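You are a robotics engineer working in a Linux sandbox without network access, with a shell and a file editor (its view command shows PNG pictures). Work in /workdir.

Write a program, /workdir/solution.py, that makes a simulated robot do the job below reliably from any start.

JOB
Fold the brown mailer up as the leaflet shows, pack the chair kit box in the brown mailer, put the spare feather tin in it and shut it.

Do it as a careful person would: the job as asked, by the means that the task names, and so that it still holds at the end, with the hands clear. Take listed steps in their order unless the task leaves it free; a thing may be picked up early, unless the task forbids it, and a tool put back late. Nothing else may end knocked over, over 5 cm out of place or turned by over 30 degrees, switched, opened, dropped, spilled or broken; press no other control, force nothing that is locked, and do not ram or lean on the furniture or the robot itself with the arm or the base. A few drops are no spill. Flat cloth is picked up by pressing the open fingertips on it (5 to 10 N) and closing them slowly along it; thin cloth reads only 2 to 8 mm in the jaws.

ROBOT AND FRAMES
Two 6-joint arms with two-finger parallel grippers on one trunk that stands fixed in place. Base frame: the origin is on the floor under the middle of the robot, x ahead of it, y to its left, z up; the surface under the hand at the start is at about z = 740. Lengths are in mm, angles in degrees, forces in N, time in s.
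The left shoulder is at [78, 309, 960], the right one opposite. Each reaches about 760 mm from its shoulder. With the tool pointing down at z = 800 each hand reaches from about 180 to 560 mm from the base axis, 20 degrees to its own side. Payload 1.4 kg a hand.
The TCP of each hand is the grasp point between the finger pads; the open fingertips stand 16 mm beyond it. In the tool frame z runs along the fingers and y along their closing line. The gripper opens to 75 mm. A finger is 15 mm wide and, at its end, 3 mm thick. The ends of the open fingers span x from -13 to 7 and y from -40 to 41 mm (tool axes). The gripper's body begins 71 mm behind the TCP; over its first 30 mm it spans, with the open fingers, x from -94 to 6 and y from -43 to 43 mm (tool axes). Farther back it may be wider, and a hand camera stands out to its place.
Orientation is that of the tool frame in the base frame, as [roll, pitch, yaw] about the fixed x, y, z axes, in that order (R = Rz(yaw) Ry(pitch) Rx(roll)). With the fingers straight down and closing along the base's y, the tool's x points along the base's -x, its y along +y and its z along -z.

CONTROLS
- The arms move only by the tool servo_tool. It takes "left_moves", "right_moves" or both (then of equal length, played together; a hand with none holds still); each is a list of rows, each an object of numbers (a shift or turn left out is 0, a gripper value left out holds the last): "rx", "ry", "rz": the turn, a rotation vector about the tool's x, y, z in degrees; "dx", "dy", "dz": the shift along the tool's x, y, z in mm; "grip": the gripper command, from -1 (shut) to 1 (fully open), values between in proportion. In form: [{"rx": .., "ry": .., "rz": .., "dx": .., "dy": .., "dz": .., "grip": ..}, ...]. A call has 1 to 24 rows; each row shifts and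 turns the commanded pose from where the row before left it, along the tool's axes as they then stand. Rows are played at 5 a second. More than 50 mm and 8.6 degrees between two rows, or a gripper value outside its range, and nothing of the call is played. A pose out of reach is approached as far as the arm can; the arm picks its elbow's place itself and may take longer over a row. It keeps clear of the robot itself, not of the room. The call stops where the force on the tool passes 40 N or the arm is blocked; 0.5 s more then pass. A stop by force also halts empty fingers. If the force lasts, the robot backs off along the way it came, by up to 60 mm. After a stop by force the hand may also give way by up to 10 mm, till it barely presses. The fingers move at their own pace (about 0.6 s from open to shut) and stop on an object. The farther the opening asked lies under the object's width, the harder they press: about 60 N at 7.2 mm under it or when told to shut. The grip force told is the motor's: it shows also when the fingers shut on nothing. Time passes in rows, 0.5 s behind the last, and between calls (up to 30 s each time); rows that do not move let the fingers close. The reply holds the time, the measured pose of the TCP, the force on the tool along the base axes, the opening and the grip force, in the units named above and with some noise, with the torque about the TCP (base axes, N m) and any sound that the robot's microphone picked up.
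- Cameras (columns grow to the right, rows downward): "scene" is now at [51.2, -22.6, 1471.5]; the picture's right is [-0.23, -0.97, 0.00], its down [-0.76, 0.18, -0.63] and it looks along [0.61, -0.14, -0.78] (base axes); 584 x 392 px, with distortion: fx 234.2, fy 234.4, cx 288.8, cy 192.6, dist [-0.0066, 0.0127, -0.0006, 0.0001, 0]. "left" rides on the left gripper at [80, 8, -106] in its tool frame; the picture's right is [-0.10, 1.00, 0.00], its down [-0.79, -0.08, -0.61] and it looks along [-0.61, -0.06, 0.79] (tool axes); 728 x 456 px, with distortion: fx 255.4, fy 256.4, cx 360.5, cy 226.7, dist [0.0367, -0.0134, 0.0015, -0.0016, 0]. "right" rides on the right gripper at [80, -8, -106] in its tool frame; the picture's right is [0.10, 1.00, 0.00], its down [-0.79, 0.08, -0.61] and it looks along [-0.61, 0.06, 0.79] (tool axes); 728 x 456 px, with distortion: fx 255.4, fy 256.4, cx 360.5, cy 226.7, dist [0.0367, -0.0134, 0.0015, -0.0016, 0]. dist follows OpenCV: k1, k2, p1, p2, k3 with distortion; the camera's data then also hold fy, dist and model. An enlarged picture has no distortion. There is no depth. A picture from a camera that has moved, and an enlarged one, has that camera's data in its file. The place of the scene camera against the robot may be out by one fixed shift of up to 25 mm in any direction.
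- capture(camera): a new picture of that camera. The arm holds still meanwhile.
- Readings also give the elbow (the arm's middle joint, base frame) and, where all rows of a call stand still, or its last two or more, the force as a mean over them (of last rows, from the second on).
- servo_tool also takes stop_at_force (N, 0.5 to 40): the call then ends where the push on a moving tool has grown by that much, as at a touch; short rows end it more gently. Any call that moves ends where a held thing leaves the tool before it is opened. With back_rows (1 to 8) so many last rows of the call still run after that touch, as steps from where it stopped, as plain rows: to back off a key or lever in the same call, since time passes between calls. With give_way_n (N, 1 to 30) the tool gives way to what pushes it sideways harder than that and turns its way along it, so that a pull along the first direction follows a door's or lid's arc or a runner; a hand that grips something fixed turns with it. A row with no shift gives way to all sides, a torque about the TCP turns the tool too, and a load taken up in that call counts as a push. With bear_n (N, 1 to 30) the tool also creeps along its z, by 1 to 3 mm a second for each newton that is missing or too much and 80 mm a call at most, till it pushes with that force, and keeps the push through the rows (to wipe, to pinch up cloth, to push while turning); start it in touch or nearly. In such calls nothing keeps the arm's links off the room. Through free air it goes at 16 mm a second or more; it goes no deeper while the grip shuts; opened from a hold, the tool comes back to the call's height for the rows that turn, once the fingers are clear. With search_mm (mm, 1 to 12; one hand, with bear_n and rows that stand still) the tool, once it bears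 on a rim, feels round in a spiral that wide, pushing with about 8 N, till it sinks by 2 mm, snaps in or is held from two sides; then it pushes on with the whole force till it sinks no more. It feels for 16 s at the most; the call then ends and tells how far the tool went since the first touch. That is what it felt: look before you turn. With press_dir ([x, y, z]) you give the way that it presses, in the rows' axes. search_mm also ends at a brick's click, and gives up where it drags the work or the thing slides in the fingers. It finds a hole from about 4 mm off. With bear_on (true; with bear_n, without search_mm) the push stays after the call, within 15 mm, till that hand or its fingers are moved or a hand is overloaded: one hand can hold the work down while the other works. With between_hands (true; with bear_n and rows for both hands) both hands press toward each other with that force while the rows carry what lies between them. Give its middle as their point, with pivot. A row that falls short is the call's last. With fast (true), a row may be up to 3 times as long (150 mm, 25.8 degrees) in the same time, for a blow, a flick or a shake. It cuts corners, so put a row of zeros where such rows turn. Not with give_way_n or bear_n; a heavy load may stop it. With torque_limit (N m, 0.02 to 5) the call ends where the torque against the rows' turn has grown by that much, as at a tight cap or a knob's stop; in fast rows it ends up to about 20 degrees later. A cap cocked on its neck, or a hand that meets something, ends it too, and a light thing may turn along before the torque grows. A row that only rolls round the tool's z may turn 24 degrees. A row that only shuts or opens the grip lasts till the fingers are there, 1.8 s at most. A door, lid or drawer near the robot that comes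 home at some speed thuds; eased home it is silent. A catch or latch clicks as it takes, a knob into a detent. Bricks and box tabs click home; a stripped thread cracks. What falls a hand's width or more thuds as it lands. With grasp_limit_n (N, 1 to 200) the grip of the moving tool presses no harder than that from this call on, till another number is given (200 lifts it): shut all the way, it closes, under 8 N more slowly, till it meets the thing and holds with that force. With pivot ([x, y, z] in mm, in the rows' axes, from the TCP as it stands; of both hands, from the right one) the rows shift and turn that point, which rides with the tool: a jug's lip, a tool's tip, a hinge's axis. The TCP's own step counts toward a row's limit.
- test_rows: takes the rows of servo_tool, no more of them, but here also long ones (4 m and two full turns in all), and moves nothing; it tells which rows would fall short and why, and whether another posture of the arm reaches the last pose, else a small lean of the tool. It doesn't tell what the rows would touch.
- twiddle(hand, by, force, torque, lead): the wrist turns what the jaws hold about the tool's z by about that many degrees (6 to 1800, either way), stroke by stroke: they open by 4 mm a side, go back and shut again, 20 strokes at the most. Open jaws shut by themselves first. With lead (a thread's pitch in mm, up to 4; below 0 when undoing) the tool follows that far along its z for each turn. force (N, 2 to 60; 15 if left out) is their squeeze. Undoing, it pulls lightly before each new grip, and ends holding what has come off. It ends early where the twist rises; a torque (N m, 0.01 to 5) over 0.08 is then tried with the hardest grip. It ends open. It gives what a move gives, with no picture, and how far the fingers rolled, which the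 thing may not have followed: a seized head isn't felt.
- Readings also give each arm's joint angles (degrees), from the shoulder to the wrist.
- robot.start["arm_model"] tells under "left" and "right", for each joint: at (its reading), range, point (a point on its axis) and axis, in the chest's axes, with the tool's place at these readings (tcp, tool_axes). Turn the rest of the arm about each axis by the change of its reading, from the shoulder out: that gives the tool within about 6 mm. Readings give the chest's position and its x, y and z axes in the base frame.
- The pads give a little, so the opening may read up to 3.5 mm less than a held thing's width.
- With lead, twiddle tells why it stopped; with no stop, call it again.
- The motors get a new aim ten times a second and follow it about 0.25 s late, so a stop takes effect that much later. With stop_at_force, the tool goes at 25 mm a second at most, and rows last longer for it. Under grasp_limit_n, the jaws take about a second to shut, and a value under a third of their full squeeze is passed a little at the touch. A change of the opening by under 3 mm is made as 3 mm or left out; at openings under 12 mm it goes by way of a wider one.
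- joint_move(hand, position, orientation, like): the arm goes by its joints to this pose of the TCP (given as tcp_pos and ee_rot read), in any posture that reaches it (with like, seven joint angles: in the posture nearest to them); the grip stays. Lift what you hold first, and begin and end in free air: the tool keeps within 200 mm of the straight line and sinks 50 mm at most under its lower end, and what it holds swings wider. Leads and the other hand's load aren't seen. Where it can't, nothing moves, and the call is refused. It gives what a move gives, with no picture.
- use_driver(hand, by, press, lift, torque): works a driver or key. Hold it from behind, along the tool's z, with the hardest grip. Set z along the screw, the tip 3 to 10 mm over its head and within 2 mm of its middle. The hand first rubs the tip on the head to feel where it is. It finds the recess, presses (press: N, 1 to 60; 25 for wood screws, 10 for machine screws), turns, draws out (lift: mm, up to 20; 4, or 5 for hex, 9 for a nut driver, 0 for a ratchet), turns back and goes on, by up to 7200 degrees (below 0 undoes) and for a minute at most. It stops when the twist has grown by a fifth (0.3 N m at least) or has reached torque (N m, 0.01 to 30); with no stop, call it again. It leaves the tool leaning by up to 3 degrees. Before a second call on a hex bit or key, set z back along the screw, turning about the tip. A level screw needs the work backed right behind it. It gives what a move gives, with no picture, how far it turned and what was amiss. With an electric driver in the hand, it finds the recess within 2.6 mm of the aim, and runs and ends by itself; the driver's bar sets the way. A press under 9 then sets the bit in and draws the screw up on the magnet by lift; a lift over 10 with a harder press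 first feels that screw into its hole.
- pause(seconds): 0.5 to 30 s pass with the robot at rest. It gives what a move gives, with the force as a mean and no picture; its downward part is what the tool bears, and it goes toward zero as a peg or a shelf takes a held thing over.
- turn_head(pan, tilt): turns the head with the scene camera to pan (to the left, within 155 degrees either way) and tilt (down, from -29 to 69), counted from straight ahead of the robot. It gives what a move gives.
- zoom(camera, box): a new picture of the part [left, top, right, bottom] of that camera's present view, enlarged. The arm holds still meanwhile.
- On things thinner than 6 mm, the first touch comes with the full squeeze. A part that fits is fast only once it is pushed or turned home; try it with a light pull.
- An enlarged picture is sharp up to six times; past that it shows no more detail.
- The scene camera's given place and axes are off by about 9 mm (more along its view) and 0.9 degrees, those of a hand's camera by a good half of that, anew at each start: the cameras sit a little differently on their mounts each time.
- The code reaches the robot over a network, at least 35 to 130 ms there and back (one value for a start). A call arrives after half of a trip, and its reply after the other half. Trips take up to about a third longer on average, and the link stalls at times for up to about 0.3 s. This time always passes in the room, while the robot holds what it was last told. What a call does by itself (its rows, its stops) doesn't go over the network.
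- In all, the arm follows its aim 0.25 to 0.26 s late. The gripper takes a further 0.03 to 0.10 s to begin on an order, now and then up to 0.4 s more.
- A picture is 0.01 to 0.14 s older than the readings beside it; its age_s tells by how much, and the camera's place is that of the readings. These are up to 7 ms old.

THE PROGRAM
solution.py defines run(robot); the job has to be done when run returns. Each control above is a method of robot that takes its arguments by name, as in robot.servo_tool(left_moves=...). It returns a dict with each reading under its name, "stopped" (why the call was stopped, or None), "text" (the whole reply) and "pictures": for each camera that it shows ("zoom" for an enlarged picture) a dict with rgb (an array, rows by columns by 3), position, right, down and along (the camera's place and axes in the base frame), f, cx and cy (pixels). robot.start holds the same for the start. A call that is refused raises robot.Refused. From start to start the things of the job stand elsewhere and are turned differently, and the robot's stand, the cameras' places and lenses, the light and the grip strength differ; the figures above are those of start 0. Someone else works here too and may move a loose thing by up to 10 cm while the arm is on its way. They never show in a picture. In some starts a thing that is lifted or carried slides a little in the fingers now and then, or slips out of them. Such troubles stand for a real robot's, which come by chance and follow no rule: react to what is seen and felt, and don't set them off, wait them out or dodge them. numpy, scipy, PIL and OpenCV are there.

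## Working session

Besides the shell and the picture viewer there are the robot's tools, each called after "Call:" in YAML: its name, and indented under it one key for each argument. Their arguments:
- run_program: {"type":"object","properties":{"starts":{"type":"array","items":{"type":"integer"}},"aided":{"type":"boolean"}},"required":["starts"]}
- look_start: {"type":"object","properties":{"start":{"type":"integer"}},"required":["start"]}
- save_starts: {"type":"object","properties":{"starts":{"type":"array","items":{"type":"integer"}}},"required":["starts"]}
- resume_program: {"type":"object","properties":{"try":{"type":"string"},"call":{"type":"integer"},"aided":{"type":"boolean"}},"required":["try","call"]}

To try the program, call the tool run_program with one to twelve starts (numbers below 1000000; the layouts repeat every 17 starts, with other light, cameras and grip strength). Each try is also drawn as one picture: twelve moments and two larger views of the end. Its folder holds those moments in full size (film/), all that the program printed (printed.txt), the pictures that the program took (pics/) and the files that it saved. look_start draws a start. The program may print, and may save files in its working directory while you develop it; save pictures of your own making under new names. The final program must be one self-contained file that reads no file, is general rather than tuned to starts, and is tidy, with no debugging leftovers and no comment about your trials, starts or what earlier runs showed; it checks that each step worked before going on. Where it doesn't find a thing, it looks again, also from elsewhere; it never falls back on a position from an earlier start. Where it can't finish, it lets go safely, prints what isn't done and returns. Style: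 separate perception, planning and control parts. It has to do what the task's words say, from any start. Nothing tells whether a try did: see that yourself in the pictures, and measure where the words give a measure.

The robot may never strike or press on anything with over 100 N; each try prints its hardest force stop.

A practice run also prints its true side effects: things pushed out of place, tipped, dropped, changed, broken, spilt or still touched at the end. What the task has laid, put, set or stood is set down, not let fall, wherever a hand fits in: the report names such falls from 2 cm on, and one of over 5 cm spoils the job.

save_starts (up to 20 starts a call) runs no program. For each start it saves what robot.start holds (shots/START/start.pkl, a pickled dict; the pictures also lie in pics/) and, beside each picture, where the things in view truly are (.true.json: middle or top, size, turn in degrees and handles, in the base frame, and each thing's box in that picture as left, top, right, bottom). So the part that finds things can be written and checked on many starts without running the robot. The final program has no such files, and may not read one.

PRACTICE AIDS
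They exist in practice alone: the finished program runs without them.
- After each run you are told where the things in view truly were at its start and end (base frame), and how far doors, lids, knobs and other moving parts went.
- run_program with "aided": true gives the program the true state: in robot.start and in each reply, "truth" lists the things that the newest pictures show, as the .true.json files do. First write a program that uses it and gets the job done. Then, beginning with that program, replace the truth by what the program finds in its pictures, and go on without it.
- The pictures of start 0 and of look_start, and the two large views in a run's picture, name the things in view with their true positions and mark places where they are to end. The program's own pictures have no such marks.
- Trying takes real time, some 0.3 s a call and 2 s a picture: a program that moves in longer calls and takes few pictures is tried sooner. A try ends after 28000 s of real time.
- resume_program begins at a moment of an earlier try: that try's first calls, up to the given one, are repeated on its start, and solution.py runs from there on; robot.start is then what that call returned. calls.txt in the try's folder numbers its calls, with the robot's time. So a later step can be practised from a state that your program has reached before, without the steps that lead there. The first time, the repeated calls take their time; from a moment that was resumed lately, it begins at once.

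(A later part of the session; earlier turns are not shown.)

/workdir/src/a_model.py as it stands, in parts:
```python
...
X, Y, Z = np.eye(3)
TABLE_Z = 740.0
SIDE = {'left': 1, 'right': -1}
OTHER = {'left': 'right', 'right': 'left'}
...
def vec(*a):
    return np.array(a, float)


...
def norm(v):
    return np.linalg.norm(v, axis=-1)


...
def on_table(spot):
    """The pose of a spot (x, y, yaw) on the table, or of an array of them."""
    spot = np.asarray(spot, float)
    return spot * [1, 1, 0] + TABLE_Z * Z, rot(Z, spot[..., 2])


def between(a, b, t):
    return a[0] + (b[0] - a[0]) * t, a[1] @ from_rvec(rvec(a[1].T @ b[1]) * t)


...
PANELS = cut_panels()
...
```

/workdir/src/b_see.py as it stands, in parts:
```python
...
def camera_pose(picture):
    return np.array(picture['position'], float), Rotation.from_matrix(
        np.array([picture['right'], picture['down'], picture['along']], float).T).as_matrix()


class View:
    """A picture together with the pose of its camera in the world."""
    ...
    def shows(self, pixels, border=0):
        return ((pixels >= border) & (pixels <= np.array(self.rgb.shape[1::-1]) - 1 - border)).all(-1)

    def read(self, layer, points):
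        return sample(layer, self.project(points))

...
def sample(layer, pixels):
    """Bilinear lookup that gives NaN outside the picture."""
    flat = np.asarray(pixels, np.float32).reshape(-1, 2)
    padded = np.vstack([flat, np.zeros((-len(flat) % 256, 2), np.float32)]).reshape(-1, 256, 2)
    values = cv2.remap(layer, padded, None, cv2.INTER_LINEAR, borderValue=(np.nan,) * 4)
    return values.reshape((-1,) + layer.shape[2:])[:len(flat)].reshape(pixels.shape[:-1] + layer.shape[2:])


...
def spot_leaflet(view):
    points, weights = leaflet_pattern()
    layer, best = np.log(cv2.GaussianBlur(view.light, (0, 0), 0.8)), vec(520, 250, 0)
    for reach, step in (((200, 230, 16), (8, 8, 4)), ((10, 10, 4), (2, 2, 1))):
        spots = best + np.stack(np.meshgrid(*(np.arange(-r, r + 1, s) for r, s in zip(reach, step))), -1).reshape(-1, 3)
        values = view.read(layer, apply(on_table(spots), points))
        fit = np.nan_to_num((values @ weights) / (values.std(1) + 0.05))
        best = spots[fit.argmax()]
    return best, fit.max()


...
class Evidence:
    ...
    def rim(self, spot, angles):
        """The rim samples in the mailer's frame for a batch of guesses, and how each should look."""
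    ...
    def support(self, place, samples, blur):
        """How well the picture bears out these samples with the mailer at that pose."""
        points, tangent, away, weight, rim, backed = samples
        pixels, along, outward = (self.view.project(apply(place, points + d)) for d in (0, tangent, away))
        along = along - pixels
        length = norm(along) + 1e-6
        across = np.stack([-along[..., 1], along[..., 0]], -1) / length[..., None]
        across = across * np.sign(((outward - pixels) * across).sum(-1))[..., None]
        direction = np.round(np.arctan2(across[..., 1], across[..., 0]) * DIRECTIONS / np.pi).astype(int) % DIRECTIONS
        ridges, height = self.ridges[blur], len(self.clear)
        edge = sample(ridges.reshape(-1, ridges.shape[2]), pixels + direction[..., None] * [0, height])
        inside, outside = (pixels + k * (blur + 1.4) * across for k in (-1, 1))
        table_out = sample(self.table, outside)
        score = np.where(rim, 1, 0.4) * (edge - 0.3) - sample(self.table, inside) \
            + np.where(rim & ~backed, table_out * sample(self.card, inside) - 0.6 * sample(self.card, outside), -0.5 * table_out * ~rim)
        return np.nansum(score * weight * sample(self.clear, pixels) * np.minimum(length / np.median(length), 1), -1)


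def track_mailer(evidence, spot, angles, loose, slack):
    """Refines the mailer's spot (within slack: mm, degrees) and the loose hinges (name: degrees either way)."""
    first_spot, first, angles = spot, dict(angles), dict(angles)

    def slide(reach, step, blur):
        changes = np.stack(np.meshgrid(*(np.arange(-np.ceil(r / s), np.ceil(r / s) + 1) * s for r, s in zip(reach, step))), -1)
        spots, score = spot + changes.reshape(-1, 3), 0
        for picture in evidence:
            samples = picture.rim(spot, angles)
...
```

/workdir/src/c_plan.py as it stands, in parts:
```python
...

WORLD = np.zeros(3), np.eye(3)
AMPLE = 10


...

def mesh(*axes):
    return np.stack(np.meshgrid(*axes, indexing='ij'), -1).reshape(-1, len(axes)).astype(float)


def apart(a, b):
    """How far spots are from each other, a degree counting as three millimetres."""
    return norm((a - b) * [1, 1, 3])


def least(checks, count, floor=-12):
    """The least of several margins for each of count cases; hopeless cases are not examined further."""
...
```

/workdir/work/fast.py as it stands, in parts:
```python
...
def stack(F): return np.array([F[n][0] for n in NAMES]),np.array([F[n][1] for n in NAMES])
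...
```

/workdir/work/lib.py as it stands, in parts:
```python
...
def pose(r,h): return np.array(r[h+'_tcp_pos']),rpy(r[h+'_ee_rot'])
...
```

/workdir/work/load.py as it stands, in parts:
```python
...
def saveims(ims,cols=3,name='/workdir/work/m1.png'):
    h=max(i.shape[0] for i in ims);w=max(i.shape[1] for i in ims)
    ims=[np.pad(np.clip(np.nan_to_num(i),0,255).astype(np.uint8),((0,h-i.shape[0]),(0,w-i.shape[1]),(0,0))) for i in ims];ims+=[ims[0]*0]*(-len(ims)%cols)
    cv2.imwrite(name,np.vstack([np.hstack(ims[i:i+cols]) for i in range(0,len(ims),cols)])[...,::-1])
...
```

```bash
cd /workdir; cat work/base.py | head -150; tail -12 runs/091_start5/calls.txt | cut -c1-200; ls runs/091_start5; cat work/lib.py | head -60
```

```text
import numpy as np, cv2, pickle
from scipy.spatial.transform import Rotation as Rot
np.set_printoptions(precision=1,suppress=True,linewidth=170)
def unit(v):
    v=np.asarray(v,float); return v/np.linalg.norm(v)
def rot(axis,deg): return Rot.from_rotvec(unit(axis)*np.radians(deg)).as_matrix()
def rpy(a): return Rot.from_euler('xyz',a,degrees=True).as_matrix()
def rvec(R): return np.degrees(Rot.from_matrix(R).as_rotvec())
def frame(z,x):
    z=unit(z); x=np.asarray(x,float); x=unit(x-z*(x@z)); return np.c_[x,np.cross(z,x),z]
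X,Y,Z=np.eye(3)
DOWN=frame(-Z,-X)
SIDE={'left':1,'right':-1}
LIM=np.array([[-148,173],[-88,118],[2,175],[-88,88],[2,178],[-118,118]],float)
def fk(h,q,full=False):
    s=SIDE[h]
    R1=rot(Z,-s*q[0]); p2=np.array([60,300*s,960.])+R1@[20,0,0]
    R2=R1@rot(Y,q[1]); p3=p2+R2@[0,0,264]
    R3=R2@rot(Y,q[2]-90); p4=p3+R3@[245,0,60]
    R4=R3@rot(Y,q[3]); p5=p4+R4@[74,0,0]
    R5=R4@rot(Z,s*(q[4]-90)); R6=R5@rot(X,-s*q[5]); R=R6@np.array([[0,0,1],[0,1,0],[-1,0,0.]])
    p=p5+R@[44,0,166.3]
    if full: return p,R,np.array([[60,300*s,960.],p2,p3,p4,p5,p5]),np.array([-s*Z,R1@Y,R1@Y,R1@Y,s*R4@Z,-s*R5@X])
    return p,R
def ik(h,p,R):
    s=SIDE[h]; W=p-R@[44,0,166.3]-[60,300*s,960.]
    a=np.degrees(np.arctan2(W[1],W[0])); R1=rot(Z,a); z=R1.T@R[:,2]
    yaw=np.degrees(np.arcsin(np.clip(z[1],-1,1))); th=np.degrees(np.arctan2(-z[2],z[0]))
    r=np.hypot(W[0],W[1])-20-74*np.cos(np.radians(th)); zz=W[2]+74*np.sin(np.radians(th))
    d=np.hypot(r,zz); L1=264; L2=np.hypot(245,60)
    if d>L1+L2-1: return None
    e=np.degrees(np.arccos((L1*L1+L2*L2-d*d)/(2*L1*L2))); b=np.degrees(np.arccos((L1*L1+d*d-L2*L2)/(2*L1*d)))
    q2=np.degrees(np.arctan2(r,zz))-b; q3=180-e+np.degrees(np.arctan2(60,245)); q4=th-q2-(q3-90)
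    q4=(q4+180)%360-180
    R5=R1@rot(Y,th)@rot(Z,yaw); M=R5.T@R@np.array([[0,0,1],[0,1,0],[-1,0,0.]]).T
    q6=-s*np.degrees(np.arctan2(M[2,1],M[1,1]))
    return np.array([-s*a,q2,q3,q4,90+s*yaw,q6])
def margin(h,p,R):
    q=ik(h,p,R)
    return -99 if q is None else min((q-LIM[:,0]).min(),(LIM[:,1]-q).min())
def joints(r,h): return np.array(r[h+'_joint angles'])[[0,1,3,4,5,6]]
def pose(r,h): return np.array(r[h+'_tcp_pos']),rpy(r[h+'_ee_rot'])
def interp(a,b,step=30,turn=7,n=None):
    v=rvec(a[1].T@b[1])
    n=n or max(1,int(np.ceil(max(np.linalg.norm(b[0]-a[0])/step,np.linalg.norm(v)/turn))))
    return [(a[0]+(b[0]-a[0])*k/n,a[1]@Rot.from_rotvec(np.radians(v)*k/n).as_matrix()) for k in range(1,n+1)]
def rows(a,path,grip=None):
    out=[]
    for b in path:
        d=a[1].T@(b[0]-a[0]); v=rvec(a[1].T@b[1])
        r=dict(zip(['dx','dy','dz','rx','ry','rz'],map(float,np.r_[d,v])))
        if grip is not None: r['grip']=grip
        out.append(r); a=b
    return out
def project(pic,P):
    Q=(np.atleast_2d(P)-pic['position'])@np.array([pic['right'],pic['down'],pic['along']]).T
    x,y=Q[:,0]/Q[:,2],Q[:,1]/Q[:,2]
    k1,k2,p1,p2,k3=pic.get('dist',[0]*5); r2=x*x+y*y; s=1+k1*r2+k2*r2*r2+k3*r2**3
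    return np.c_[pic['cx']+pic['f']*(x*s+2*p1*x*y+p2*(r2+2*x*x)),pic['cy']+pic.get('fy',pic['f'])*(y*s+p1*(r2+2*y*y)+2*p2*x*y)]
def euler(R): return Rot.from_matrix(R).as_euler('xyz',degrees=True).tolist()
STD={h+'_'+k for h in SIDE for k in ['tcp_pos','ee_rot','force','ft_torque','width','gripper_force','joint angles','elbow','mean force']}|{'time_s','chest position','chest axes','head pan, tilt'}
class Bot:
    def __init__(s,robot):
        s.robot=robot; s.r=robot.start
        if 'left_tcp_pos' not in s.r: s.r=robot.pause(seconds=.5)
        s.cmd={h:pose(s.r,h) for h in SIDE}; s.log=[]; s.trace=[]
    def play(s,paths,grip={},**kw):
        n=max(len(p) for p in paths.values())
        for i in range(0,n,24):
            args={}
            for h,p in paths.items():
                p=(list(p)+[p[-1]]*n)[:n][i:i+24]
                args[h+'_moves']=rows(s.cmd[h],p,grip.get(h)); s.cmd[h]=p[-1]
            s.r=s.robot.servo_tool(**args,**kw)
            s.trace.append((dict(s.cmd),{k:v for k,v in s.r.items() if k not in('pictures','truth')}))
            for l in s.r['text'].split('\n'):
                if l.split(':')[0] not in STD and 'stops so far' not in l and 'allow a turn' not in l and not l.startswith('truth'): print('  >>',l[:200])
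            if 'out of reach' in s.r['text']: s.save(); raise SystemExit('short')
            if s.r['stopped']:
                for h in paths: s.cmd[h]=pose(s.r,h)
                s.save(); raise SystemExit('STOP')
        return s.r
    def go(s,h,p,R=None,grip=None,step=30,turn=7,**kw):
        R=s.cmd[h][1] if R is None else R
        return s.play({h:interp(s.cmd[h],(np.array(p,float),R),step,turn)},{h:grip},**kw)
    def gojoint(s,h,p,R,grip=None):
        q0=ik(h,*s.cmd[h]);q1=ik(h,np.array(p,float),R)
        n=1
        while True:
            path=[fk(h,q0+(q1-q0)*k/n) for k in range(n+1)]
            if all(np.linalg.norm(a[0]-b[0])<40 and np.linalg.norm(rvec(a[1].T@b[1]))<8 for a,b in zip(path,path[1:])): break
            n+=1
        return s.play({h:path[1:]},{h:grip})
    def shot(s,cam,box=None,tag=''):
        r=s.robot.capture(camera=cam) if box is None else s.robot.zoom(camera=cam,box=[float(b) for b in box])
        pic=list(r['pictures'].values())[0]
        s.log.append(dict(cam=cam,tag=tag,pic=pic,r={k:v for k,v in s.r.items() if k!='pictures'},truth=r.get('truth')))
        s.truth=r.get('truth')
        return pic
    def save(s): pickle.dump(s.log,open('log.pkl','wb')); pickle.dump(s.trace,open('trace.pkl','wb'))
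434 591.1 s zoom
435 592.6 s servo_tool
436 592.7 s zoom
437 595.1 s servo_tool
438 595.2 s zoom
439 596.8 s servo_tool
440 596.9 s zoom
441 599.2 s servo_tool
442 603.8 s pause
443 603.9 s zoom
444 607.7 s servo_tool
445 607.8 s zoom
calls.txt
film
film.png
log.pkl
pics
printed.txt
solution.py
trace.pkl
import numpy as np, cv2, pickle
from scipy.spatial.transform import Rotation as Rot
np.set_printoptions(precision=1,suppress=True,linewidth=170)
def unit(v):
    v=np.asarray(v,float); return v/np.linalg.norm(v)
def rot(axis,deg): return Rot.from_rotvec(unit(axis)*np.radians(deg)).as_matrix()
def rpy(a): return Rot.from_euler('xyz',a,degrees=True).as_matrix()
def rvec(R): return np.degrees(Rot.from_matrix(R).as_rotvec())
def frame(z,x):
    z=unit(z); x=np.asarray(x,float); x=unit(x-z*(x@z)); return np.c_[x,np.cross(z,x),z]
X,Y,Z=np.eye(3)
DOWN=frame(-Z,-X)
SIDE={'left':1,'right':-1}
LIM=np.array([[-148,173],[-88,118],[2,175],[-88,88],[2,178],[-118,118]],float)
def fk(h,q,full=False):
    s=SIDE[h]
    R1=rot(Z,-s*q[0]); p2=np.array([60,300*s,960.])+R1@[20,0,0]
    R2=R1@rot(Y,q[1]); p3=p2+R2@[0,0,264]
    R3=R2@rot(Y,q[2]-90); p4=p3+R3@[245,0,60]
    R4=R3@rot(Y,q[3]); p5=p4+R4@[74,0,0]
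    R5=R4@rot(Z,s*(q[4]-90)); R6=R5@rot(X,-s*q[5]); R=R6@np.array([[0,0,1],[0,1,0],[-1,0,0.]])
    p=p5+R@[44,0,166.3]
    if full: return p,R,np.array([[60,300*s,960.],p2,p3,p4,p5,p5]),np.array([-s*Z,R1@Y,R1@Y,R1@Y,s*R4@Z,-s*R5@X])
    return p,R
def ik(h,p,R):
    s=SIDE[h]; W=p-R@[44,0,166.3]-[60,300*s,960.]
    a=np.degrees(np.arctan2(W[1],W[0])); R1=rot(Z,a); z=R1.T@R[:,2]
    yaw=np.degrees(np.arcsin(np.clip(z[1],-1,1))); th=np.degrees(np.arctan2(-z[2],z[0]))
    r=np.hypot(W[0],W[1])-20-74*np.cos(np.radians(th)); zz=W[2]+74*np.sin(np.radians(th))
    d=np.hypot(r,zz); L1=264; L2=np.hypot(245,60)
    if d>L1+L2-1: return None
    e=np.degrees(np.arccos((L1*L1+L2*L2-d*d)/(2*L1*L2))); b=np.degrees(np.arccos((L1*L1+d*d-L2*L2)/(2*L1*d)))
    q2=np.degrees(np.arctan2(r,zz))-b; q3=180-e+np.degrees(np.arctan2(60,245)); q4=th-q2-(q3-90)
    q4=(q4+180)%360-180
    R5=R1@rot(Y,th)@rot(Z,yaw); M=R5.T@R@np.array([[0,0,1],[0,1,0],[-1,0,0.]]).T
    q6=-s*np.degrees(np.arctan2(M[2,1],M[1,1]))
    return np.array([-s*a,q2,q3,q4,90+s*yaw,q6])
def margin(h,p,R):
    q=ik(h,p,R)
    return -99 if q is None else min((q-LIM[:,0]).min(),(LIM[:,1]-q).min())
def joints(r,h): return np.array(r[h+'_joint angles'])[[0,1,3,4,5,6]]
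def pose(r,h): return np.array(r[h+'_tcp_pos']),rpy(r[h+'_ee_rot'])
def interp(a,b,step=30,turn=7,n=None):
    v=rvec(a[1].T@b[1])
    n=n or max(1,int(np.ceil(max(np.linalg.norm(b[0]-a[0])/step,np.linalg.norm(v)/turn))))
    return [(a[0]+(b[0]-a[0])*k/n,a[1]@Rot.from_rotvec(np.radians(v)*k/n).as_matrix()) for k in range(1,n+1)]
def rows(a,path,grip=None):
    out=[]
    for b in path:
        d=a[1].T@(b[0]-a[0]); v=rvec(a[1].T@b[1])
        r=dict(zip(['dx','dy','dz','rx','ry','rz'],map(float,np.r_[d,v])))
        if grip is not None: r['grip']=grip
        out.append(r); a=b
    return out
def project(pic,P):
    Q=(np.atleast_2d(P)-pic['position'])@np.array([pic['right'],pic['down'],pic['along']]).T
    x,y=Q[:,0]/Q[:,2],Q[:,1]/Q[:,2]
    k1,k2,p1,p2,k3=pic.get('dist',[0]*5); r2=x*x+y*y; s=1+k1*r2+k2*r2*r2+k3*r2**3
    return np.c_[pic['cx']+pic['f']*(x*s+2*p1*x*y+p2*(r2+2*x*x)),pic['cy']+pic.get('fy',pic['f'])*(y*s+p1*(r2+2*y*y)+2*p2*x*y)]
def euler(R): return Rot.from_matrix(R).as_euler('xyz',degrees=True).tolist()
```

```bash
cd /workdir; for r in 042 047 052 065 071 076 077 080 085 090 091; do echo "=== $r"; sed -n '/^def run/,$p' runs/${r}_start5/solution.py | cut -c1-330; done
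```

```text
=== 042
def run(robot):
    B=Bot2(robot,M5);B.restore('040');h='right';truthM(B,cam=h)
    crack(B,h,[-116.4,-35,0],X,tool(90,0,0),[22,42]);truthM(B,cam=h)
    R=rot(Y,-10)@tool(90,20,0);B.pt[h]=TIP;v=-45;c=[-51.5,v,1.5]
    B.mv(h,[([-116,v,70],R)],grip=-1)
    bear(B,'left',[25,70,3],tool(-90,25,0),F=(-2,-3,0));B.rep('left');print(B.r['time_s'])
    B.mv(h,[[-117,v,40],[-116,v,12]]);B.rep('left');B.shot(h);B.ang()
    for A in ([22,26,32,40,50],[60,70,80,90],[100,110,120,130],[140,150,160,170],[180,190,200]):
        sweep(B,h,c,-X,R,A,lap=16);B.rep(h);B.shot(h);B.ang(A[-1])
    B.look('down');B.rep('left')
    B.mv(h,[[-5,v,30],[-20,v,60],[-50,v,90]],step=15);B.shot(h);B.ang('rel')
    wait(B,h,20);B.look('later')
    B.save()
=== 047
def run(robot):
    B=Bot2(robot,M5);B.restore('042');h='right';truthM(B,cam=h)
    R0=tool(90,10,0);C=[-51.5,-35,0];phi=18
    for k in range(5):
        a=min(42,75-5-65*cosd(phi));w0=min(75,a+65*cosd(phi)+12)
        s=65*sind(phi);b=np.degrees(np.arcsin(min(1,(s+a*sind(45))/65)))
        if phi>55: keys=[[(0,85)],[(25,115)],[(45,135)],[(45,165)]]
        elif b>48: keys=[[(0,round(phi+3)),(45,round(45+b))],[(45,135)],[(45,160)]]
        else: keys=[[(0,round(phi+3))],[(45,round(45+b))]]
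        print('pass',phi,a,b)
        phi=fold_over(B,h,C,X,R0,a,w0,keys);updM(B);B.save()
        if phi>84:break
    B.look('end');B.save()
=== 052
def run(robot):
    B=Bot2(robot,M5);B.restore('049');h='right';B.M=(np.array([389,-132,740.]),rot(Z,-4));L='left';Rl=tool(-90,20);u=-62.9
    B.mv(h,[[150,-230,60]])
    B.mv(L,[[u,45,50]]);B.M=(np.array([342,-140,740.]),rot(Z,0));B.mv(L,[([u,45,50],Rl)],step=15)
    Q=rot(X,-17)@rot(Y,-12);c=np.array([-51.5,45,0]);B.mv(L,[(c+Q@([u,45,32]-c)+70*Z+8*X,Q@Rl)],step=14,turn=4)
    tip,R,F=rod(*ROD[0]);tip[2]=16;z=unit(R[:,2]*[1,1,0])
    B.mv(h,[(tip-90*z+25*Z,R),tip-70*z]);B.look('lifted');B.mv(h,[tip],step=15);B.look('rod')
    B.mv(L,[([u+6,45,36],Rl)],step=12,turn=4);wait(B,L,3,gval(55));B.mv(L,[[u,60,110]]);B.look('set');updM(B)
    hold(B,L,[-18,20,3],tool(-90,22),W=20);B.rep(L,'hold');B.look('held');updM(B);B.save()
    if ang(B,'back wall')<4: return
    for grp in (ROD[:3],ROD[3:5]):
        B.play({h:fposes(B,h,[rod(*k) for k in grp],14)});B.rep(h);B.look(grp[-1][0])
    B.play({h:fposes(B,h,[rod(*k[:-1],0) for k in ROD[3:1:-1]+[(36,)+ROD[1][1:]]],20)});B.look('back');B.save()
    unhold(B,L,90);B.look('free');updM(B);B.mv(L,[[0,158,100]]);hold(B,L,[0,158,3],tool(-90,24,-90),W=22);B.rep(L,'hold');B.save()
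    for grp in (ROD[2:5],ROD[5:8],ROD[8:]):
        B.play({h:fposes(B,h,[rod(*k) for k in grp],14)});B.rep(h);B.look(grp[-1][0])
    B.play({h:fposes(B,h,[rod(*k[:-1],0) for k in ROD[:3:-1]+[(62,)+ROD[3][1:]]],25)});t,R=B.tip(h);B.mv(h,[t-90*R[:,2]]);B.look('back');B.save()
=== 065
def run(robot):
    B=Bot2(robot,M5);B.restore('052');h='right';L='left';B.M=(np.array([340,-144,740.]),rot(Z,1))
    def key(a,r,F):
        R=tool(88,36,90);p,m=pushpt(dict(bw=a),'bw',(51.5+r,-55),R);return p,R,F*m
    for k in((150,78,4),(158,68,6),(166,62,8),(172,60,11)):
        B.play({h:fposes(B,h,[key(*k)],8)});B.rep(h);B.look(k[0]);B.save()
    wait(B,h,10);B.look('held')
    B.play({h:fposes(B,h,[key(160,66,0),key(140,85,0)]+[rod(*k[:-1],0) for k in ROD[7:3:-1]+[(72,)+ROD[3][1:]]],25)});t,R=B.tip(h);B.mv(h,[t-90*R[:,2]]);B.look('back');B.save()
    robot.pause(seconds=10);B.look('10s')
=== 071
def run(robot):
    B=Bot2(robot,M5);B.restore('065');h='right';L='left';B.M=(np.array([339,-145,740.]),rot(Z,1));B.look('held')
    unhold(B,L,90);Rl=tool(-90,26);B.pt[L]=TIP;travel(B,L,[-66,62,85],Rl,70);B.mv(L,[[-66,62,30]],step=14);playg(B,L,B.path(L,[[-52,62,32]],3),[gval(w) for w in np.linspace(60,20,9)]);wait(B,L,5,-1,grasp_limit_n=40);B.rep(L,'clamp');B.look('clamped')
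    p=np.array([-51.5,62,32.]);B.mv(L,[p+[32,0,0]],step=8);B.look('moved');p=p+[32,0,0];W=B.M[0]+B.M[1]@p;Rl=B.M[1]@Rl;updM(B);p=B.M[1].T@(W-B.M[0]);Rl=B.M[1].T@Rl;print(p)
    B.play({L:fposes(B,L,[(p,Rl,0*Z),(p-2*Z,Rl,-6*Z)],5)});B.save()
    for n,T in(('rfe',FEAR),('rbe',BEAR)):
        A=angs(B);T=[(A[n]-22,)+T[0][1:]]+T[1:];P=earpath(n,A,T)
        q,R,F=P[0]
        travel(B,h,q-30*R[:,2],R);B.mv(h,[q]);B.look('start');B.save()
        B.play({h:fposes(B,h,P[1:],10)});B.rep(h);robot.pause(seconds=5);B.look('ear')
        P=earpath(n,A,T,[0]*9)
        B.play({h:fposes(B,h,P[-2:2:-1],15)});t,R=B.tip(h,True);B.mv(h,[t-70*R[:,2]]);B.look('back');B.save()
    A=angs(B);R=tool(110,40,130)
    P=[pushpt(dict(A,bw=a),'bw',(101.5,-88),R) for a in (A['bw']-18,A['bw'],88,98)]
    travel(B,h,P[0][0]-30*R[:,2],R);B.mv(h,[P[0][0]])
    B.play({h:fposes(B,h,[(q,R,2*m) for q,m in P[1:]],6)});B.look('reset')
    B.mv(h,[P[1][0],P[0][0],P[0][0]-50*R[:,2]],step=12);B.look('back');B.save()
    Q=rot(X,-3);c=np.array([0,230,0]);B.mv(L,[(c+Q@(p-c)+2*Z,Q@Rl)],step=5,turn=1);B.look('tipped');B.save()
    R=siderot(-1,58,12);travel(B,h,[-8,-262,24],R);B.mv(h,[[-8,-256,9],[-8,-221,9]],step=9);B.rep(h,'in')
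    B.play({L:fposes(B,L,[(p,Rl,0*Z),(p-2*Z,Rl,-6*Z)],4)});B.rep(L);B.look('down');updM(B);B.save()
    roll_side(B,h,-1,SIDEK,15)
    wait(B,h,5,-1,grasp_limit_n=25);B.rep(h);B.look('shut');B.save()
    wait(B,h,4,gval(40));B.look('open');B.save()
=== 076
def run(robot):
    B=Bot2(robot,M5);B.restore('075');h='right';L='left';B.M=(np.array([371,-136,740.]),rot(Z,2));B.look('held')
    wait(B,h,4,-1,grasp_limit_n=22);B.rep(h);B.look('sq g%.0f'%B.r[h+'_gripper_force'])
    c=np.array([0,-104.8,66.6]);p=np.array([3,-100,15.]);R=siderot(-1,0,36)
    for lam in (5,10,15,20):
        Q=rot(X,-lam);w=9.4+52*sind(lam)
        B.mv(h,[(c+Q@(p+[0,(w-9.4)/2,0]-c),Q@R)],turn=2,grip=gval(w-6));wait(B,h,2);B.rep(h);B.look('%d g%.0f R%s'%(lam,B.r[h+'_gripper_force'],rvec(B.tip(h)[1]@R.T)));B.save()
    B.mv(h,[(p+[0,8,0],R)],grip=gval(45));B.look('open');B.save()
=== 077
def run(robot):
    B=Bot2(robot,M5);B.restore('076');h='right';L='left';B.M=(np.array([371,-136,740.]),rot(Z,3));B.look('held')
    Rr=siderot(-1,0,34);p=np.array([-6,-100,32.]);B.mv(h,[(p,Rr)]);wait(B,h,5,-1,grasp_limit_n=40);B.rep(h)
    wait(B,L,3,gval(30));t,R=B.tip(L,True);B.mv(L,[t-60*R[:,2]]);B.look('free')
    B.play({h:fposes(B,h,[(p,Rr,0*Z),(p-2*Z,Rr,-6*Z)],5)})
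    fold_ear(B,L,'lfe',LFEAR);fold_ear(B,L,'lbe',BEAR)
    Q=rot(X,4);c=np.array([0,-104,0]);B.mv(h,[(c+Q@(p-c)+8*Z,Q@Rr)],step=5,turn=1);B.look('tipped');B.save()
    R=siderot(1,58,12);travel(B,L,[-8,262,24],R);B.mv(L,[[-8,256,9],[-8,221,9]],step=9);B.rep(L,'in')
    B.play({h:fposes(B,h,[(p,Rr,0*Z),(p-2*Z,Rr,-6*Z)],4)});B.rep(h);B.look('down');updM(B);B.save()
    roll_side(B,L,1,SIDEK,15);lock_side(B,L,1)
=== 080
def run(robot):
    B=Bot2(robot,M5);B.restore('077');h='right';L='left';B.M=(np.array([373,-140,740.]),rot(Z,2));B.known=dict(BOX,lbe=-81,rwg=16)
    t,R=B.tip(L,True);B.mv(L,[t-75*R[:,2]]);B.look('up')
    p,R=tuckpose(0,0);travel(B,L,p-60*R[:,2],R,40);B.mv(L,[p],step=15);wait(B,L,4,-1,grasp_limit_n=30);B.rep(L);B.look('clamp');B.save()
    for k in ((-15,20),(-30,45)),((-45,75),(-55,100)),((-60,120),(-62,135)):
        B.mv(L,[tuckpose(*a) for a in k],step=12,turn=5);B.rep(L);B.rep(h);B.look(str(k[-1]))
    robot.pause(seconds=4)
    B.mv(L,[tuckpose(*a) for a in ((-52,110),(-35,80))],step=12,turn=5);wait(B,L,3,gval(45));B.look('open')
    t,R=B.tip(L,True);B.mv(L,[t-70*R[:,2]]);B.look('off');B.save()
=== 085
def run(robot):
    B=Bot2(robot,M5);B.restore('080');h='right';L='left';B.M=(np.array([376,-141,740.]),rot(Z,1));B.known=dict(BOX,lbe=-81,rwg=16,tf=74,l=-24,bw=87)
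    B.look('s');park(B,L);carry(B,h,(362,-84),17)
    drop_wall(B,h);park(B,h);B.look('s');updM(B)
    B.truth=B.truth+[dict(name='chair kit box',centre=[415,236,751],yaw=153)]
    pack(B,L,'chair kit box',(0,-24),46,20)
    B.truth=B.truth+[dict(name='spare feather tin',centre=[224,109,749],yaw=0)]
    pack(B,L,'spare feather tin',(0,56),45,15)
    park(B,L);B.look('packed');updM(B);print([t for t in B.truth if 'kit' in t['name'] or 'tin' in t['name']])
    grab_wall(B,h);B.look('h');updM(B);fold_wing(B,L);grab_wall(B,L);drop_wall(B,h);B.look('swap');updM(B);fold_wing(B,h)
    drop_wall(B,L);park(B,L);B.look('end');B.save()
=== 090
def run(robot):
    B=Bot2(robot,M5);B.restore('089');h='right';L='left';B.M=(np.array([363,-83,740.]),rot(Z,17));B.known=dict(BOX,lbe=-81,rwg=16,tf=67,l=-24,bw=87,lwg=101)
    B.look('s')
    grab_front(B,L);drop_wall(B,h);B.look('swap');updM(B);fold_wing(B,h);park(B,h)
    drop_front(B,L);B.look('end');updM(B);B.save();shut(B,L)
=== 091
def run(robot):
    B=Bot2(robot,M5);B.restore('090');h='right';L='left';B.M=(np.array([370,-91,740.]),rot(Z,17));B.known=dict(BOX,lbe=-81,rwg=100,tf=67,l=-24,bw=87,lwg=101)
    B.look('s');updM(B)
    grab_front(B,L);carry(B,L,(338,-52),17)
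    drop_front(B,L);B.look('end');updM(B);B.save();shut(B,L)
```

```bash
cd /workdir; cat work/t.py | head -60; ls runs/092_start17/pics; cat runs/092_start17/pics/*002*.json 2>/dev/null | head -30; grep -h ">>" runs/07*/printed.txt | sort | uniq -c | sort -rn | head -12 | cut -c1-260
```

```text
exec(open('load.py').read());exec(open('lay.py').read())
for i in eval(sys.argv[1]):
    P=planner(i);t=time.time();stance,s=P.front_wall_place(LAY[i]['blank']);o=['%d %s -> %s %s m%.0f %.0fs'%(i,LAY[i]['blank'],s,tuple(stance),P.margin(front_wall_stage(stance),s)[0],time.time()-t)]
    for n,st in STAGES.items():
        t=time.time();g=P.spot_for(st,s);m=P.margin(st,g)[0];txt='%s m%.0f'%(short(n),m)
        if apart(g,s)>0:
            cl=([st.clamp] if st.clamp else [])+([side_clamp('right')] if ('inner',-1) in st.shape else [])+FRONT_CLAMPS
            try: legs=P.carries(cl,st.shape,s,g);txt+=' '+'+'.join('c%d%s'%([id(k) for k in cl].index(id(c)),e.round()) for c,e in legs)
            except Trouble: txt+=' NOWAY %s'%g
        txt+=''.join(' !'+k for k in GOODS if P.margin(st,g,[k])[0]<min(m,3))
        if time.time()-t>3: txt+=' %.0fs'%(time.time()-t)
        o.append(txt);s=g
    print(re.sub(r'\.(?=[ \]])','',re.sub(' +',' ',' | '.join(o))),flush=True)
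000_left.json
000_left.png
000_right.json
000_right.png
000_scene.json
000_scene.png
004_scene.json
004_scene.png
005_zoom.json
005_zoom.png
006_zoom.json
006_zoom.png
      2   >> heard: click
      1   >> stopped in row 3 (right hand): the held thing left the tool; the commanded pose is now the measured one
      1   >> stopped in row 3 (left hand): the force on the tool passed its limit at 40 N (the readings are from after the stop); the commanded pose is now the measured one
      1   >> right hand out of reach, approached as far as the arm can: row 1 (row 1: the arm can't take that pose from this posture; short by 0.0 mm and 3.0 degrees)
```

```bash
cd /workdir; for r in 039 040; do echo "=== $r"; sed -n '/^def run/,$p' runs/${r}_start5/solution.py | cut -c1-260 | head -12; head -14 runs/${r}_start5/printed.txt | cut -c1-200; done; grep -h "clamp" runs/0{52,63,71,80,49}_start5/printed.txt | cut -c1-160; grep -h "got\|^ r tip.* w " runs/085_start5/printed.txt | cut -c1-160 | head -6; cat runs/092_start17/pics/005_zoom.json | tr -d ' \n' | cut -c1-600
```

```text
=== 039
def run(robot):
    B=Bot2(robot,M5);D=[]
    for h,ys in (('right',[-50,-150,-220,-300,-380,-460]),('left',[-150,-50,50,150])):
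      s=SIDE[h]
      for name,R in (('0,0',tool(0,0)),('s,0',tool(-s*90,0)),('s,30',tool(-s*90,30)),('0,20',tool(0,20)),('0,40',tool(0,40)),('0,15,s',tool(0,15,s*90)),('s45,35',tool(-s*45,35))):
        o=[]
        for y in ys:
          for z in (743,800):
            a=(np.array([380,y,z])-R@TIP,R);b=(a[0]-280*X,R)
            if margin(h,*a)<0: o.append('--');continue
            up=(np.array([330,s*200,950.]),DOWN) if h=='left' else (np.array([330,-300,950.]),DOWN)
            if h=='left' and B.cmd['right'][0][1]>-400: B.gojoint('right',[250,-520,950],DOWN)
r 0,0 170 170 171 172 198 172 206 226 192 172 170 172
r s,0 228 222 228 222 228 222 228 222 228 222 273* 273*
r s,30 228 226 228 226 228 226 228 226 344* 343* -- --
r 0,20 308 192 308 192 308 229 308 246 309 214 199 192
r 0,40 330 333 330 333 330 333 330 333 329 332 228 220
r 0,15,s 246 244 246 244 246 244 246 244 247 244 311* 311*
r s45,35 279 279 279 279 279 279 279 279 243 242 225 212
l 0,0 -- -- 172 171 170 171 170 172
l s,0 -- -- 228 222 228 222 228 222
l s,30 228 226 228 226 228 226 228 226
l 0,20 307 -- 309 192 308 192 308 192
l 0,40 329 332 329 331 330 333 330 333
l 0,15,s -- -- 247 244 247 244 247 244
l s45,35 280 279 279 279 279 279 279 279
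=== 040
def run(robot):
    B=Bot2(robot,M5);h='right';R=tool(0,0,0)
    B.jm(h,[0,0,30],R,grip=1)
    for W,d in ((5,[60,-20,0]),(12,[30,-60,0])):
        d=np.array(d);truthM(B,cam=h);B.mv(h,[[0,0,10]]);dz=depth(B,h,[0,0,3],R,W);B.mv(h,[[0,0,3-dz]],step=5);B.rep(h)
        B.mv(h,[d+[0,0,3-dz]],step=10);B.rep(h);B.shot(h);B.ang(W)
        t=B.tip(h)[0];B.mv(h,[t*[1,1,0]+3*Z,t+20*Z]);B.rep(h)
    truthM(B,cam=h)
    B.mv(h,[[-66,-195,30]],grip=-1)
    B.mv(h,[[-66,-195,8]]);B.mv(h,[[-66,-195,-3]],step=4);B.rep(h)
    for u in (-40,-20,0):
        B.mv(h,[[u,-195,-3]],step=8);B.rep(h);B.shot(h);B.ang(u)
M M[333.0, -86.0, 741.0] -104.0 t0
 r tip [1.6 1.1 2.6] cmd [-0.   0.  -4.6] F [-0.3 -0.9  4.5] w 74.9 []
 r tip [ 47.1 -18.3   3. ] cmd [ 60.  -20.   -4.6] F [-2.3 -0.   2. ] w 74.9 []
5 M[354.0, -103.0, 741.0] -102.0 t0
 r tip [ 44.5 -18.6  21.1] cmd [ 47.1 -18.3  23. ] F [ 0.5  0.6 -1.4] w 74.9 []
M M[354.0, -103.0, 741.0] -102.0 t0
 r tip [1.6 2.3 1.6] cmd [ -0.    0.  -16.3] F [ 0.5  0.6 11.2] w 74.9 []
 r tip [ 21.3 -30.1   5.9] cmd [ 30.  -60.  -16.3] F [-1.5  5.7 12.7] w 74.5 []
12 M[363.0, -128.0, 741.0] -101.0 t0
 r tip [ 17.2 -31.9  23.8] cmd [ 21.3 -30.1  25.9] F [-0.8  0.1 -2.8] w 74.9 []
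M M[363.0, -131.0, 742.0] -101.0 t0
 r tip [ -64.6 -195.3    0.2] cmd [ -66. -195.   -3.] F [-1.8 -0.6  5.5] w 0.0 []
 r tip [ -63.1 -195.7    0.7] cmd [ -40. -195.   -3.] F [-4.1  0.   4.4] w 0.0 []
-40 M[363.0, -131.0, 742.0] -101.0 t0
clamp l tip [-54.6  41.4  34.6] cmd [-54.  45.  32.] F [ 0.1 -1.3  1. ] w 2.2 []
clamped M[336.0, -147.0, 742.0] -90.0 t0 fw=90 lfe=-1 rbe=76 rlwg=14 rfe=80 bw=58 lwt=1 lbe=-1
clamp l tip [-50.2  57.8  37.3] cmd [-52.  62.  32.] F [-1.3  1.   0.4] w 2.5 []
clamped M[341.0, -146.0, 742.0] -89.0 t0 lfe=-1 fw=89 rlwg=11 bw=86 lwt=1 lbe=-29 llwg=1 tf=1 l=1 liw=0 rbe=-29
clamp M[373.0, -140.0, 742.0] -88.0 t0 riw=97 rfe=90 row=90 rwt=83 rbe=90 tf=1 rlwg=16 llwg=1 fw=90 bw=89 lwt=82 lbe=-81
clamp l tip [-61.9  44.4  33.5] cmd [-62.9  45.   32. ] F [ 1.2 -1.6  0.1] w 2.2 []
got l tip [147.1 290.4   6. ] cmd [146.2 289.9   6. ] F [-0.2  0.5 -0.4] w 44.6 []
{"position":[39.5,-0.2,1456.8],"right":[-0.0015,-1.0,0.0],"down":[-0.8663,0.0013,-0.4996],"along":[0.4996,-0.0007,-0.8663],"f":584.0,"cx":151.4,"cy":194.0,"age_s":0.105}
```

```bash
cd /workdir; python - <<'E'
import re
p='src/b_see.py';s=open(p).read()
s=s.replace('''        """How well the picture bears out these samples with the mailer at that pose."""''','''        """How well the picture bears out these samples with the mailer at that pose, and how many of them it shows."""''')
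s=s.replace('''        return np.nansum(score * weight * sample(self.clear, pixels) * np.minimum(length / np.median(length), 1), -1)
''','''        weight = weight * sample(self.clear, pixels) * np.minimum(length / np.median(length), 1)
        return np.nansum(score * weight, -1), np.nansum(weight, -1)
''')
i=s.index('def track_mailer')
s=s[:i]+'''Track = namedtuple('Track', 'score fit spot angles')


def track_mailer(picture, spot, angles, loose, slack):
    """Refines the mailer's spot (within slack: mm, degrees) and the loose hinges (name: degrees either way)."""
    first_spot, first, angles = spot, dict(angles), dict(angles)

    def slide(reach, step, blur):
        spots = spot + mesh(*(np.arange(-np.ceil(r / s), np.ceil(r / s) + 1) * s for r, s in zip(reach, step)))
        samples = picture.rim(spot, angles)
        keep = np.flatnonzero(samples[3][0] > 0)[::min(1 + len(spots) // 700, 6)]
        samples = [a[0, keep] for a in samples]
        score = np.concatenate([picture.support(on_table(part), samples, blur)[0] for part in np.array_split(spots, 1 + len(spots) // 500)])
        return spots[np.argmax(score - (((spots - first_spot) / [slack[0], slack[0], slack[1]]) ** 2).sum(1))]

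    def swing(mix, offsets, blur):
        guesses = {name: angles.get(name, 0) + mix.get(name, 0) * offsets for name in PANELS}
        score = picture.support(on_table(spot), picture.rim(spot, guesses), blur)[0]
        best = np.argmax(score - 3 * sum(((guesses[name] - first.get(name, 0)) / loose[name]) ** 2 for name in mix))
        angles.update({name: guesses[name][best] for name in mix})

    mixes = [{name: 1} for name in PANELS if name in loose]
    mixes += [{parent: 1, child: -1} for parent, child in (('back', 'lid'), ('lid', 'tuck')) if parent in loose and child in loose]
    coarse = max(3, slack[0] / 12)
    spot = slide((slack[0], slack[0], slack[1]), (coarse, coarse, coarse / 2), 2.5)
    for blur, share in ((2.5, 1), (2.5, 0.5), (1.1, 0), (1.1, 0)):
        for mix in mixes:
            name = next(iter(mix))
            step = {'back': 0.4, 'lid': 0.5}.get(name, 1) * blur * len(mix)
            n = max(4, int(loose[name] * share / step))
            swing(mix, np.arange(-n, n + 1) * step, blur)
        spot = slide(vec(2, 2, 1) * (blur - 0.3), vec(1, 1, 0.4) * (blur - 0.3), blur)
    (score,), (shown,) = picture.support(on_table(spot), picture.rim(spot, angles), 1.1)
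    return Track(score, score / (shown + 20), spot, angles)
'''
s=s.replace('''        spots = best + np.stack(np.meshgrid(*(np.arange(-r, r + 1, s) for r, s in zip(reach, step))), -1).reshape(-1, 3)''','''        spots = best + mesh(*(np.arange(-r, r + 1, s) for r, s in zip(reach, step)))''')
open(p,'w').write(s)
p='src/c_plan.py';s=open(p).read()
m='''def mesh(*axes):
    return np.stack(np.meshgrid(*axes, indexing='ij'), -1).reshape(-1, len(axes)).astype(float)


'''
a='''def apart(a, b):
    """How far spots are from each other, a degree counting as three millimetres."""
    return norm((a - b) * [1, 1, 3])


'''
s=s.replace(m,'').replace(a,'').replace("WORLD = np.zeros(3), np.eye(3)\n","")
open(p,'w').write(s)
p='src/a_model.py';s=open(p).read()
s=s.replace('def between(a, b, t):',a+m+'def between(a, b, t):').replace("TABLE_Z = 740.0\n","WORLD = np.zeros(3), np.eye(3)\nTABLE_Z = 740.0\n")
open(p,'w').write(s)
E
cd work; python - <<'E'
exec(open('load.py').read())
S=pickle.load(open('set5.pkl','rb'));print(type(S),len(S));x=S[0];print(type(x), x.keys() if hasattr(x,'keys') else [type(a) for a in x])
print({k:(v if k!='pic' else list(v)) for k,v in x.items()} if hasattr(x,'keys') else '')
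print(open('mkset.py').read()[:1800])
L=pickle.load(open('/workdir/runs/092_start17/log.pkl','rb'));print([(l['cam'],l['pic']['rgb'].shape,l['pic']['f']) for l in L]);print([t for t in L[0]['truth'] if 'now' not in t])
p=pickle.load(open('pose5.pkl','rb'));print(p)
E
```

```text
<class 'list'> 103
<class 'dict'> dict_keys(['id', 'pic', 'r', 'spot', 'angles', 'seen'])
{'id': '042/12 down', 'pic': ['position', 'right', 'down', 'along', 'f', 'cx', 'cy', 'age_s', 'rgb'], 'r': {'stopped': None, 'text': "time_s: 78.7\nleft_tcp_pos: [415.5, -66.4, 763.7]\nleft_ee_rot: [174.7, 29.0, 83.0]\nleft_force: [0.4, 1.1, 5.2]\nleft_still pressing with: 20\nleft_ft_torque: [0.09, 0.06, 0.04]\nleft_width: 0.0\nleft_gripper_force: 39.5\nleft_joint angles: [43.1, 51.4, 0.0, 82.5, 23.7, 70.3, -48.6]\nleft_elbow: [225.2, 144.9, 1124.9]\nright_tcp_pos: [355.8, -173.4, 761.5]\nright_ee_rot: [-168.2, 20.2, -90.7]\nright_force: [-5.7, -2.9, 30.6]\nright_ft_torque: [-0.24, 0.51, 0.01]\nright_width: 0.0\nright_gripper_force: 39.2\nright_joint angles: [23.2, 21.2, 0.0, 137.6, 1.8, 77.0, -61.7]\nright_elbow: [165.9, -254.0, 1206.0]\nright joints allow a turn about the tool's z of: [190.0, -50.0]\nchest position: [-0.5, -0.0, 960.0]\nchest axes: [[1.0, 0.0, 0.0006], [0.0, 1.0, -0.0001], [-0.0006, 0.0001, 1.0]]\nhead pan, tilt: [-3.2, 68.5]", 'time_s': 78.7, 'left_tcp_pos': [415.5, -66.4, 763.7], 'left_ee_rot': [174.7, 29.0, 83.0], 'left_force': [0.4, 1.1, 5.2], 'left_still pressing with': 20, 'left_ft_torque': [0.09, 0.06, 0.04], 'left_width': 0.0, 'left_gripper_force': 39.5, 'left_joint angles': [43.1, 51.4, 0.0, 82.5, 23.7, 70.3, -48.6], 'left_elbow': [225.2, 144.9, 1124.9], 'right_tcp_pos': [355.8, -173.4, 761.5], 'right_ee_rot': [-168.2, 20.2, -90.7], 'right_force': [-5.7, -2.9, 30.6], 'right_ft_torque':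 [-0.24, 0.51, 0.01], 'right_width': 0.0, 'right_gripper_force': 39.2, 'right_joint angles': [23.2, 21.2, 0.0, 137.6, 1.8, 77.0, -61.7], 'right_elbow': [165.9, -254.0, 1206.0], "right joints allow a turn about the tool's z of": [190.0, -50.0], 'chest position': [-0.5, -0.0, 960.0], 'chest axes': [[1.0, 0.0, 0.0006], [0.0, 1.0, -0.0001], [-0.0006, 0.0001, 1.0]], 'head pan, tilt': [-3.2, 68.5], 'truth': [{'name': 'brown mailer', 'centre': [399.0, -137.0, 741.0], 'size': [206.0, 103.0, 3.0], 'yaw': -84.0, 'tilt': 0, 'foot_top_z': [740.0, 743.0]}, {'name': 'chair kit box', 'centre': [415.0, 236.0, 751.0], 'size': [105.0, 46.0, 22.0], 'yaw': 153.0, 'tilt': 0, 'foot_top_z': [740.0, 762.0]}, {'name': 'brown mailer inside', 'top': [403.0, -137.0, 743.0], 'size': [162.0, 76.0], 'yaw': -84.0}, {'name': 'spare feather tin', 'centre': [224.0, 109.0, 749.0], 'size': [45.0, 45.0, 19.0], 'yaw': 68.0, 'tilt': 0, 'foot_top_z': [740.0, 759.0]}, {'name': 'brown mailer front wall', 'centre': [318.0, -145.0, 753.0], 'moves': 'turns', 'axis': [-0.1, 1.0, 0.0], 'pivot': [348.0, -142.0, 741.0], 'now': 20.4, 'shut_open': [90.0, 0.0]}, {'name': 'brown mailer left outer wall', 'centre': [386.0, -2.0, 742.0], 'moves': 'turns', 'axis': [1.0, 0.1, 0.0], 'pivot': [389.0, -35.0, 741.0], 'now': 0.3, 'shut_open': [90.0, 0.0]}, {'name': 'brown mailer left back ear', 'centre': [469.0, -7.0, 742.0], 'handles': [[464.0, 9.0, 742.0]], 'moves': 'turns', 'axis': [1.0, 0.1, 0.0], 'pivot': [474.0, -30.0, 742.0], 'now': 0.1, 'shut_open': [90.0, 0.0]}, {'name': 'brown mailer right front ear', 'centre': [331.0, -267.0, 753.0], 'handles': [[336.0, -284.0, 751.0]], 'moves': 'turns', 'axis': [-0.93, -0.09, 0.35], 'pivot': [327.0, -245.0, 753.0], 'now': 0.7, 'shut_open': [90.0, 0.0]}, {'name': 'brown mailer left wall top',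 'centre': [382.0, 34.0, 742.0], 'moves': 'turns', 'axis': [1.0, 0.1, 0.0], 'pivot': [383.0, 30.0, 742.0], 'now': -0.0, 'shut_open': [90.0, 0.0]}, {'name': 'brown mailer back wall', 'centre': [483.0, -129.0, 742.0], 'moves': 'turns', 'axis': [0.1, -1.0, 0.0], 'pivot': [451.0, -132.0, 742.0], 'now': 0.0, 'shut_open': [90.0, 0.0]}, {'name': 'brown mailer right outer wall', 'centre': [413.0, -273.0, 742.0], 'moves': 'turns', 'axis': [-1.0, -0.1, 0.0], 'pivot': [409.0, -240.0, 741.0], 'now': 0.1, 'shut_open': [90.0, 0.0]}, {'name': 'brown mailer left front ear', 'centre': [307.0, -23.0, 752.0], 'handles': [[309.0, -6.0, 751.0]], 'moves': 'turns', 'axis': [0.93, 0.09, -0.35], 'pivot': [307.0, -46.0, 753.0], 'now': 0.0, 'shut_open': [90.0, 0.0]}, {'name': 'brown mailer left inner wall', 'centre': [379.0, 68.0, 742.0], 'handles': [[377.0, 93.0, 742.0]], 'moves': 'turns', 'axis': [1.0, 0.1, 0.0], 'pivot': [382.0, 37.0, 742.0], 'now': -0.0, 'shut_open': [90.0, 0.0]}, {'name': 'brown mailer right wall top', 'centre': [416.0, -308.0, 742.0], 'moves': 'turns', 'axis': [-1.0, -0.1, 0.0], 'pivot': [416.0, -305.0, 742.0], 'now': -0.1, 'shut_open': [90.0, 0.0]}, {'name': 'brown mailer left lid wing', 'centre': [553.0, -6.0, 742.0], 'handles': [[560.0, 19.0, 742.0]], 'moves': 'turns', 'axis': [1.0, 0.1, 0.0], 'pivot': [554.0, -30.0, 742.0], 'now': 0.0, 'shut_open': [90.0, 0.0]}, {'name': 'brown mailer right back ear', 'centre': [493.0, -251.0, 742.0], 'handles': [[491.0, -268.0, 742.0]], 'moves': 'turns', 'axis': [-1.0, -0.1, 0.0], 'pivot': [493.0, -228.0, 742.0], 'now': 0.2, 'shut_open': [90.0, 0.0]}]}, 'spot': array([ 399., -137.,    6.]), 'angles': {'back': 0.0, 'front': 20.4, ('outer', 1): 0.3, ('outer', -1): 0.1, ('back ear', 1): 0.1, ('back ear', -1): 0.2, ('front ear', 1): 0.0, ('front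 ear', -1): 0.7, 'lid': 0.0, ('top', 1): -0.0, ('top', -1): -0.1, ('wing', 1): 0.0, ('wing', -1): 0.1, ('inner', -1): 0.0, ('inner', 1): -0.0}, 'seen': {'front': 20.4, ('outer', 1): 0.3, ('back ear', 1): 0.1, ('front ear', -1): 0.7, ('top', 1): -0.0, 'back': 0.0, ('outer', -1): 0.1, ('front ear', 1): 0.0, ('inner', 1): -0.0, ('top', -1): -0.1, ('wing', 1): 0.0, ('back ear', -1): 0.2}}
exec(open('load.py').read())
import lib
out=[];known={}
for n in '040 042 047 049 052 065 071 072 075 076 077 080 085 089 090 091'.split():
    try: L=pickle.load(open(glob.glob('../runs/%s_*/log.pkl'%n)[0],'rb'))
    except Exception as e: print(n,e);continue
    for i,e in enumerate(L):
        if not e['truth']: continue
        known.update(tangles(e['truth']))
        t=[t for t in e['truth'] if t['name']=='brown mailer']
        if e['cam']=='scene' and 'dist' not in e['pic'] and t and t[0]['tilt']<1 and abs(t[0]['centre'][2]-741)<1.5:
            out.append(dict(id='%s/%d %s'%(n,i,e['tag']),pic=e['pic'],r=e['r'],spot=vec(*t[0]['centre'][:2],t[0]['yaw']+90),angles=dict(known),seen=tangles(e['truth'])))
print(len(out),[o['id'] for o in out]);pickle.dump(out,open('set5.pkl','wb'))

[('scene', (392, 584, 3), 257.6), ('scene', (391, 584, 3), 584.0), ('scene', (391, 584, 3), 584.2)]
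[{'name': 'brown mailer', 'centre': [408.0, -193.0, 741.0], 'size': [206.0, 103.0, 3.0], 'yaw': -100.0, 'tilt': 0, 'foot_top_z': [740.0, 743.0]}, {'name': 'chair kit box', 'centre': [512.0, 184.0, 751.0], 'size': [105.0, 46.0, 22.0], 'yaw': -18.0, 'tilt': 0, 'foot_top_z': [740.0, 762.0]}, {'name': 'brown mailer inside', 'top': [412.0, -193.0, 743.0], 'size': [162.0, 76.0], 'yaw': -100.0}, {'name': 'spare feather tin', 'centre': [347.0, 88.0, 749.0], 'size': [45.0, 45.0, 19.0], 'yaw': -21.0, 'tilt': 0, 'foot_top_z': [740.0, 759.0]}]
(array([  21.8,    5.4, 1470.5]), array([[-0. , -0.9,  0.4],
       [-1. ,  0. , -0. ],
       [-0. , -0.4, -0.9]]))
```

```bash
cd /workdir/work; timeout 100 python - <<'E'
exec(open('load.py').read())
ims=[]
for d in sorted(glob.glob('/workdir/runs/092_*')):
    L=pickle.load(open(d+'/log.pkl','rb'));v=View(L[2]['pic'],camera_pose(L[2]['pic']))
    ims.append(v.rgb[40:340,20:500])
saveims(ims,3)
E
```

```text
(no output)
```

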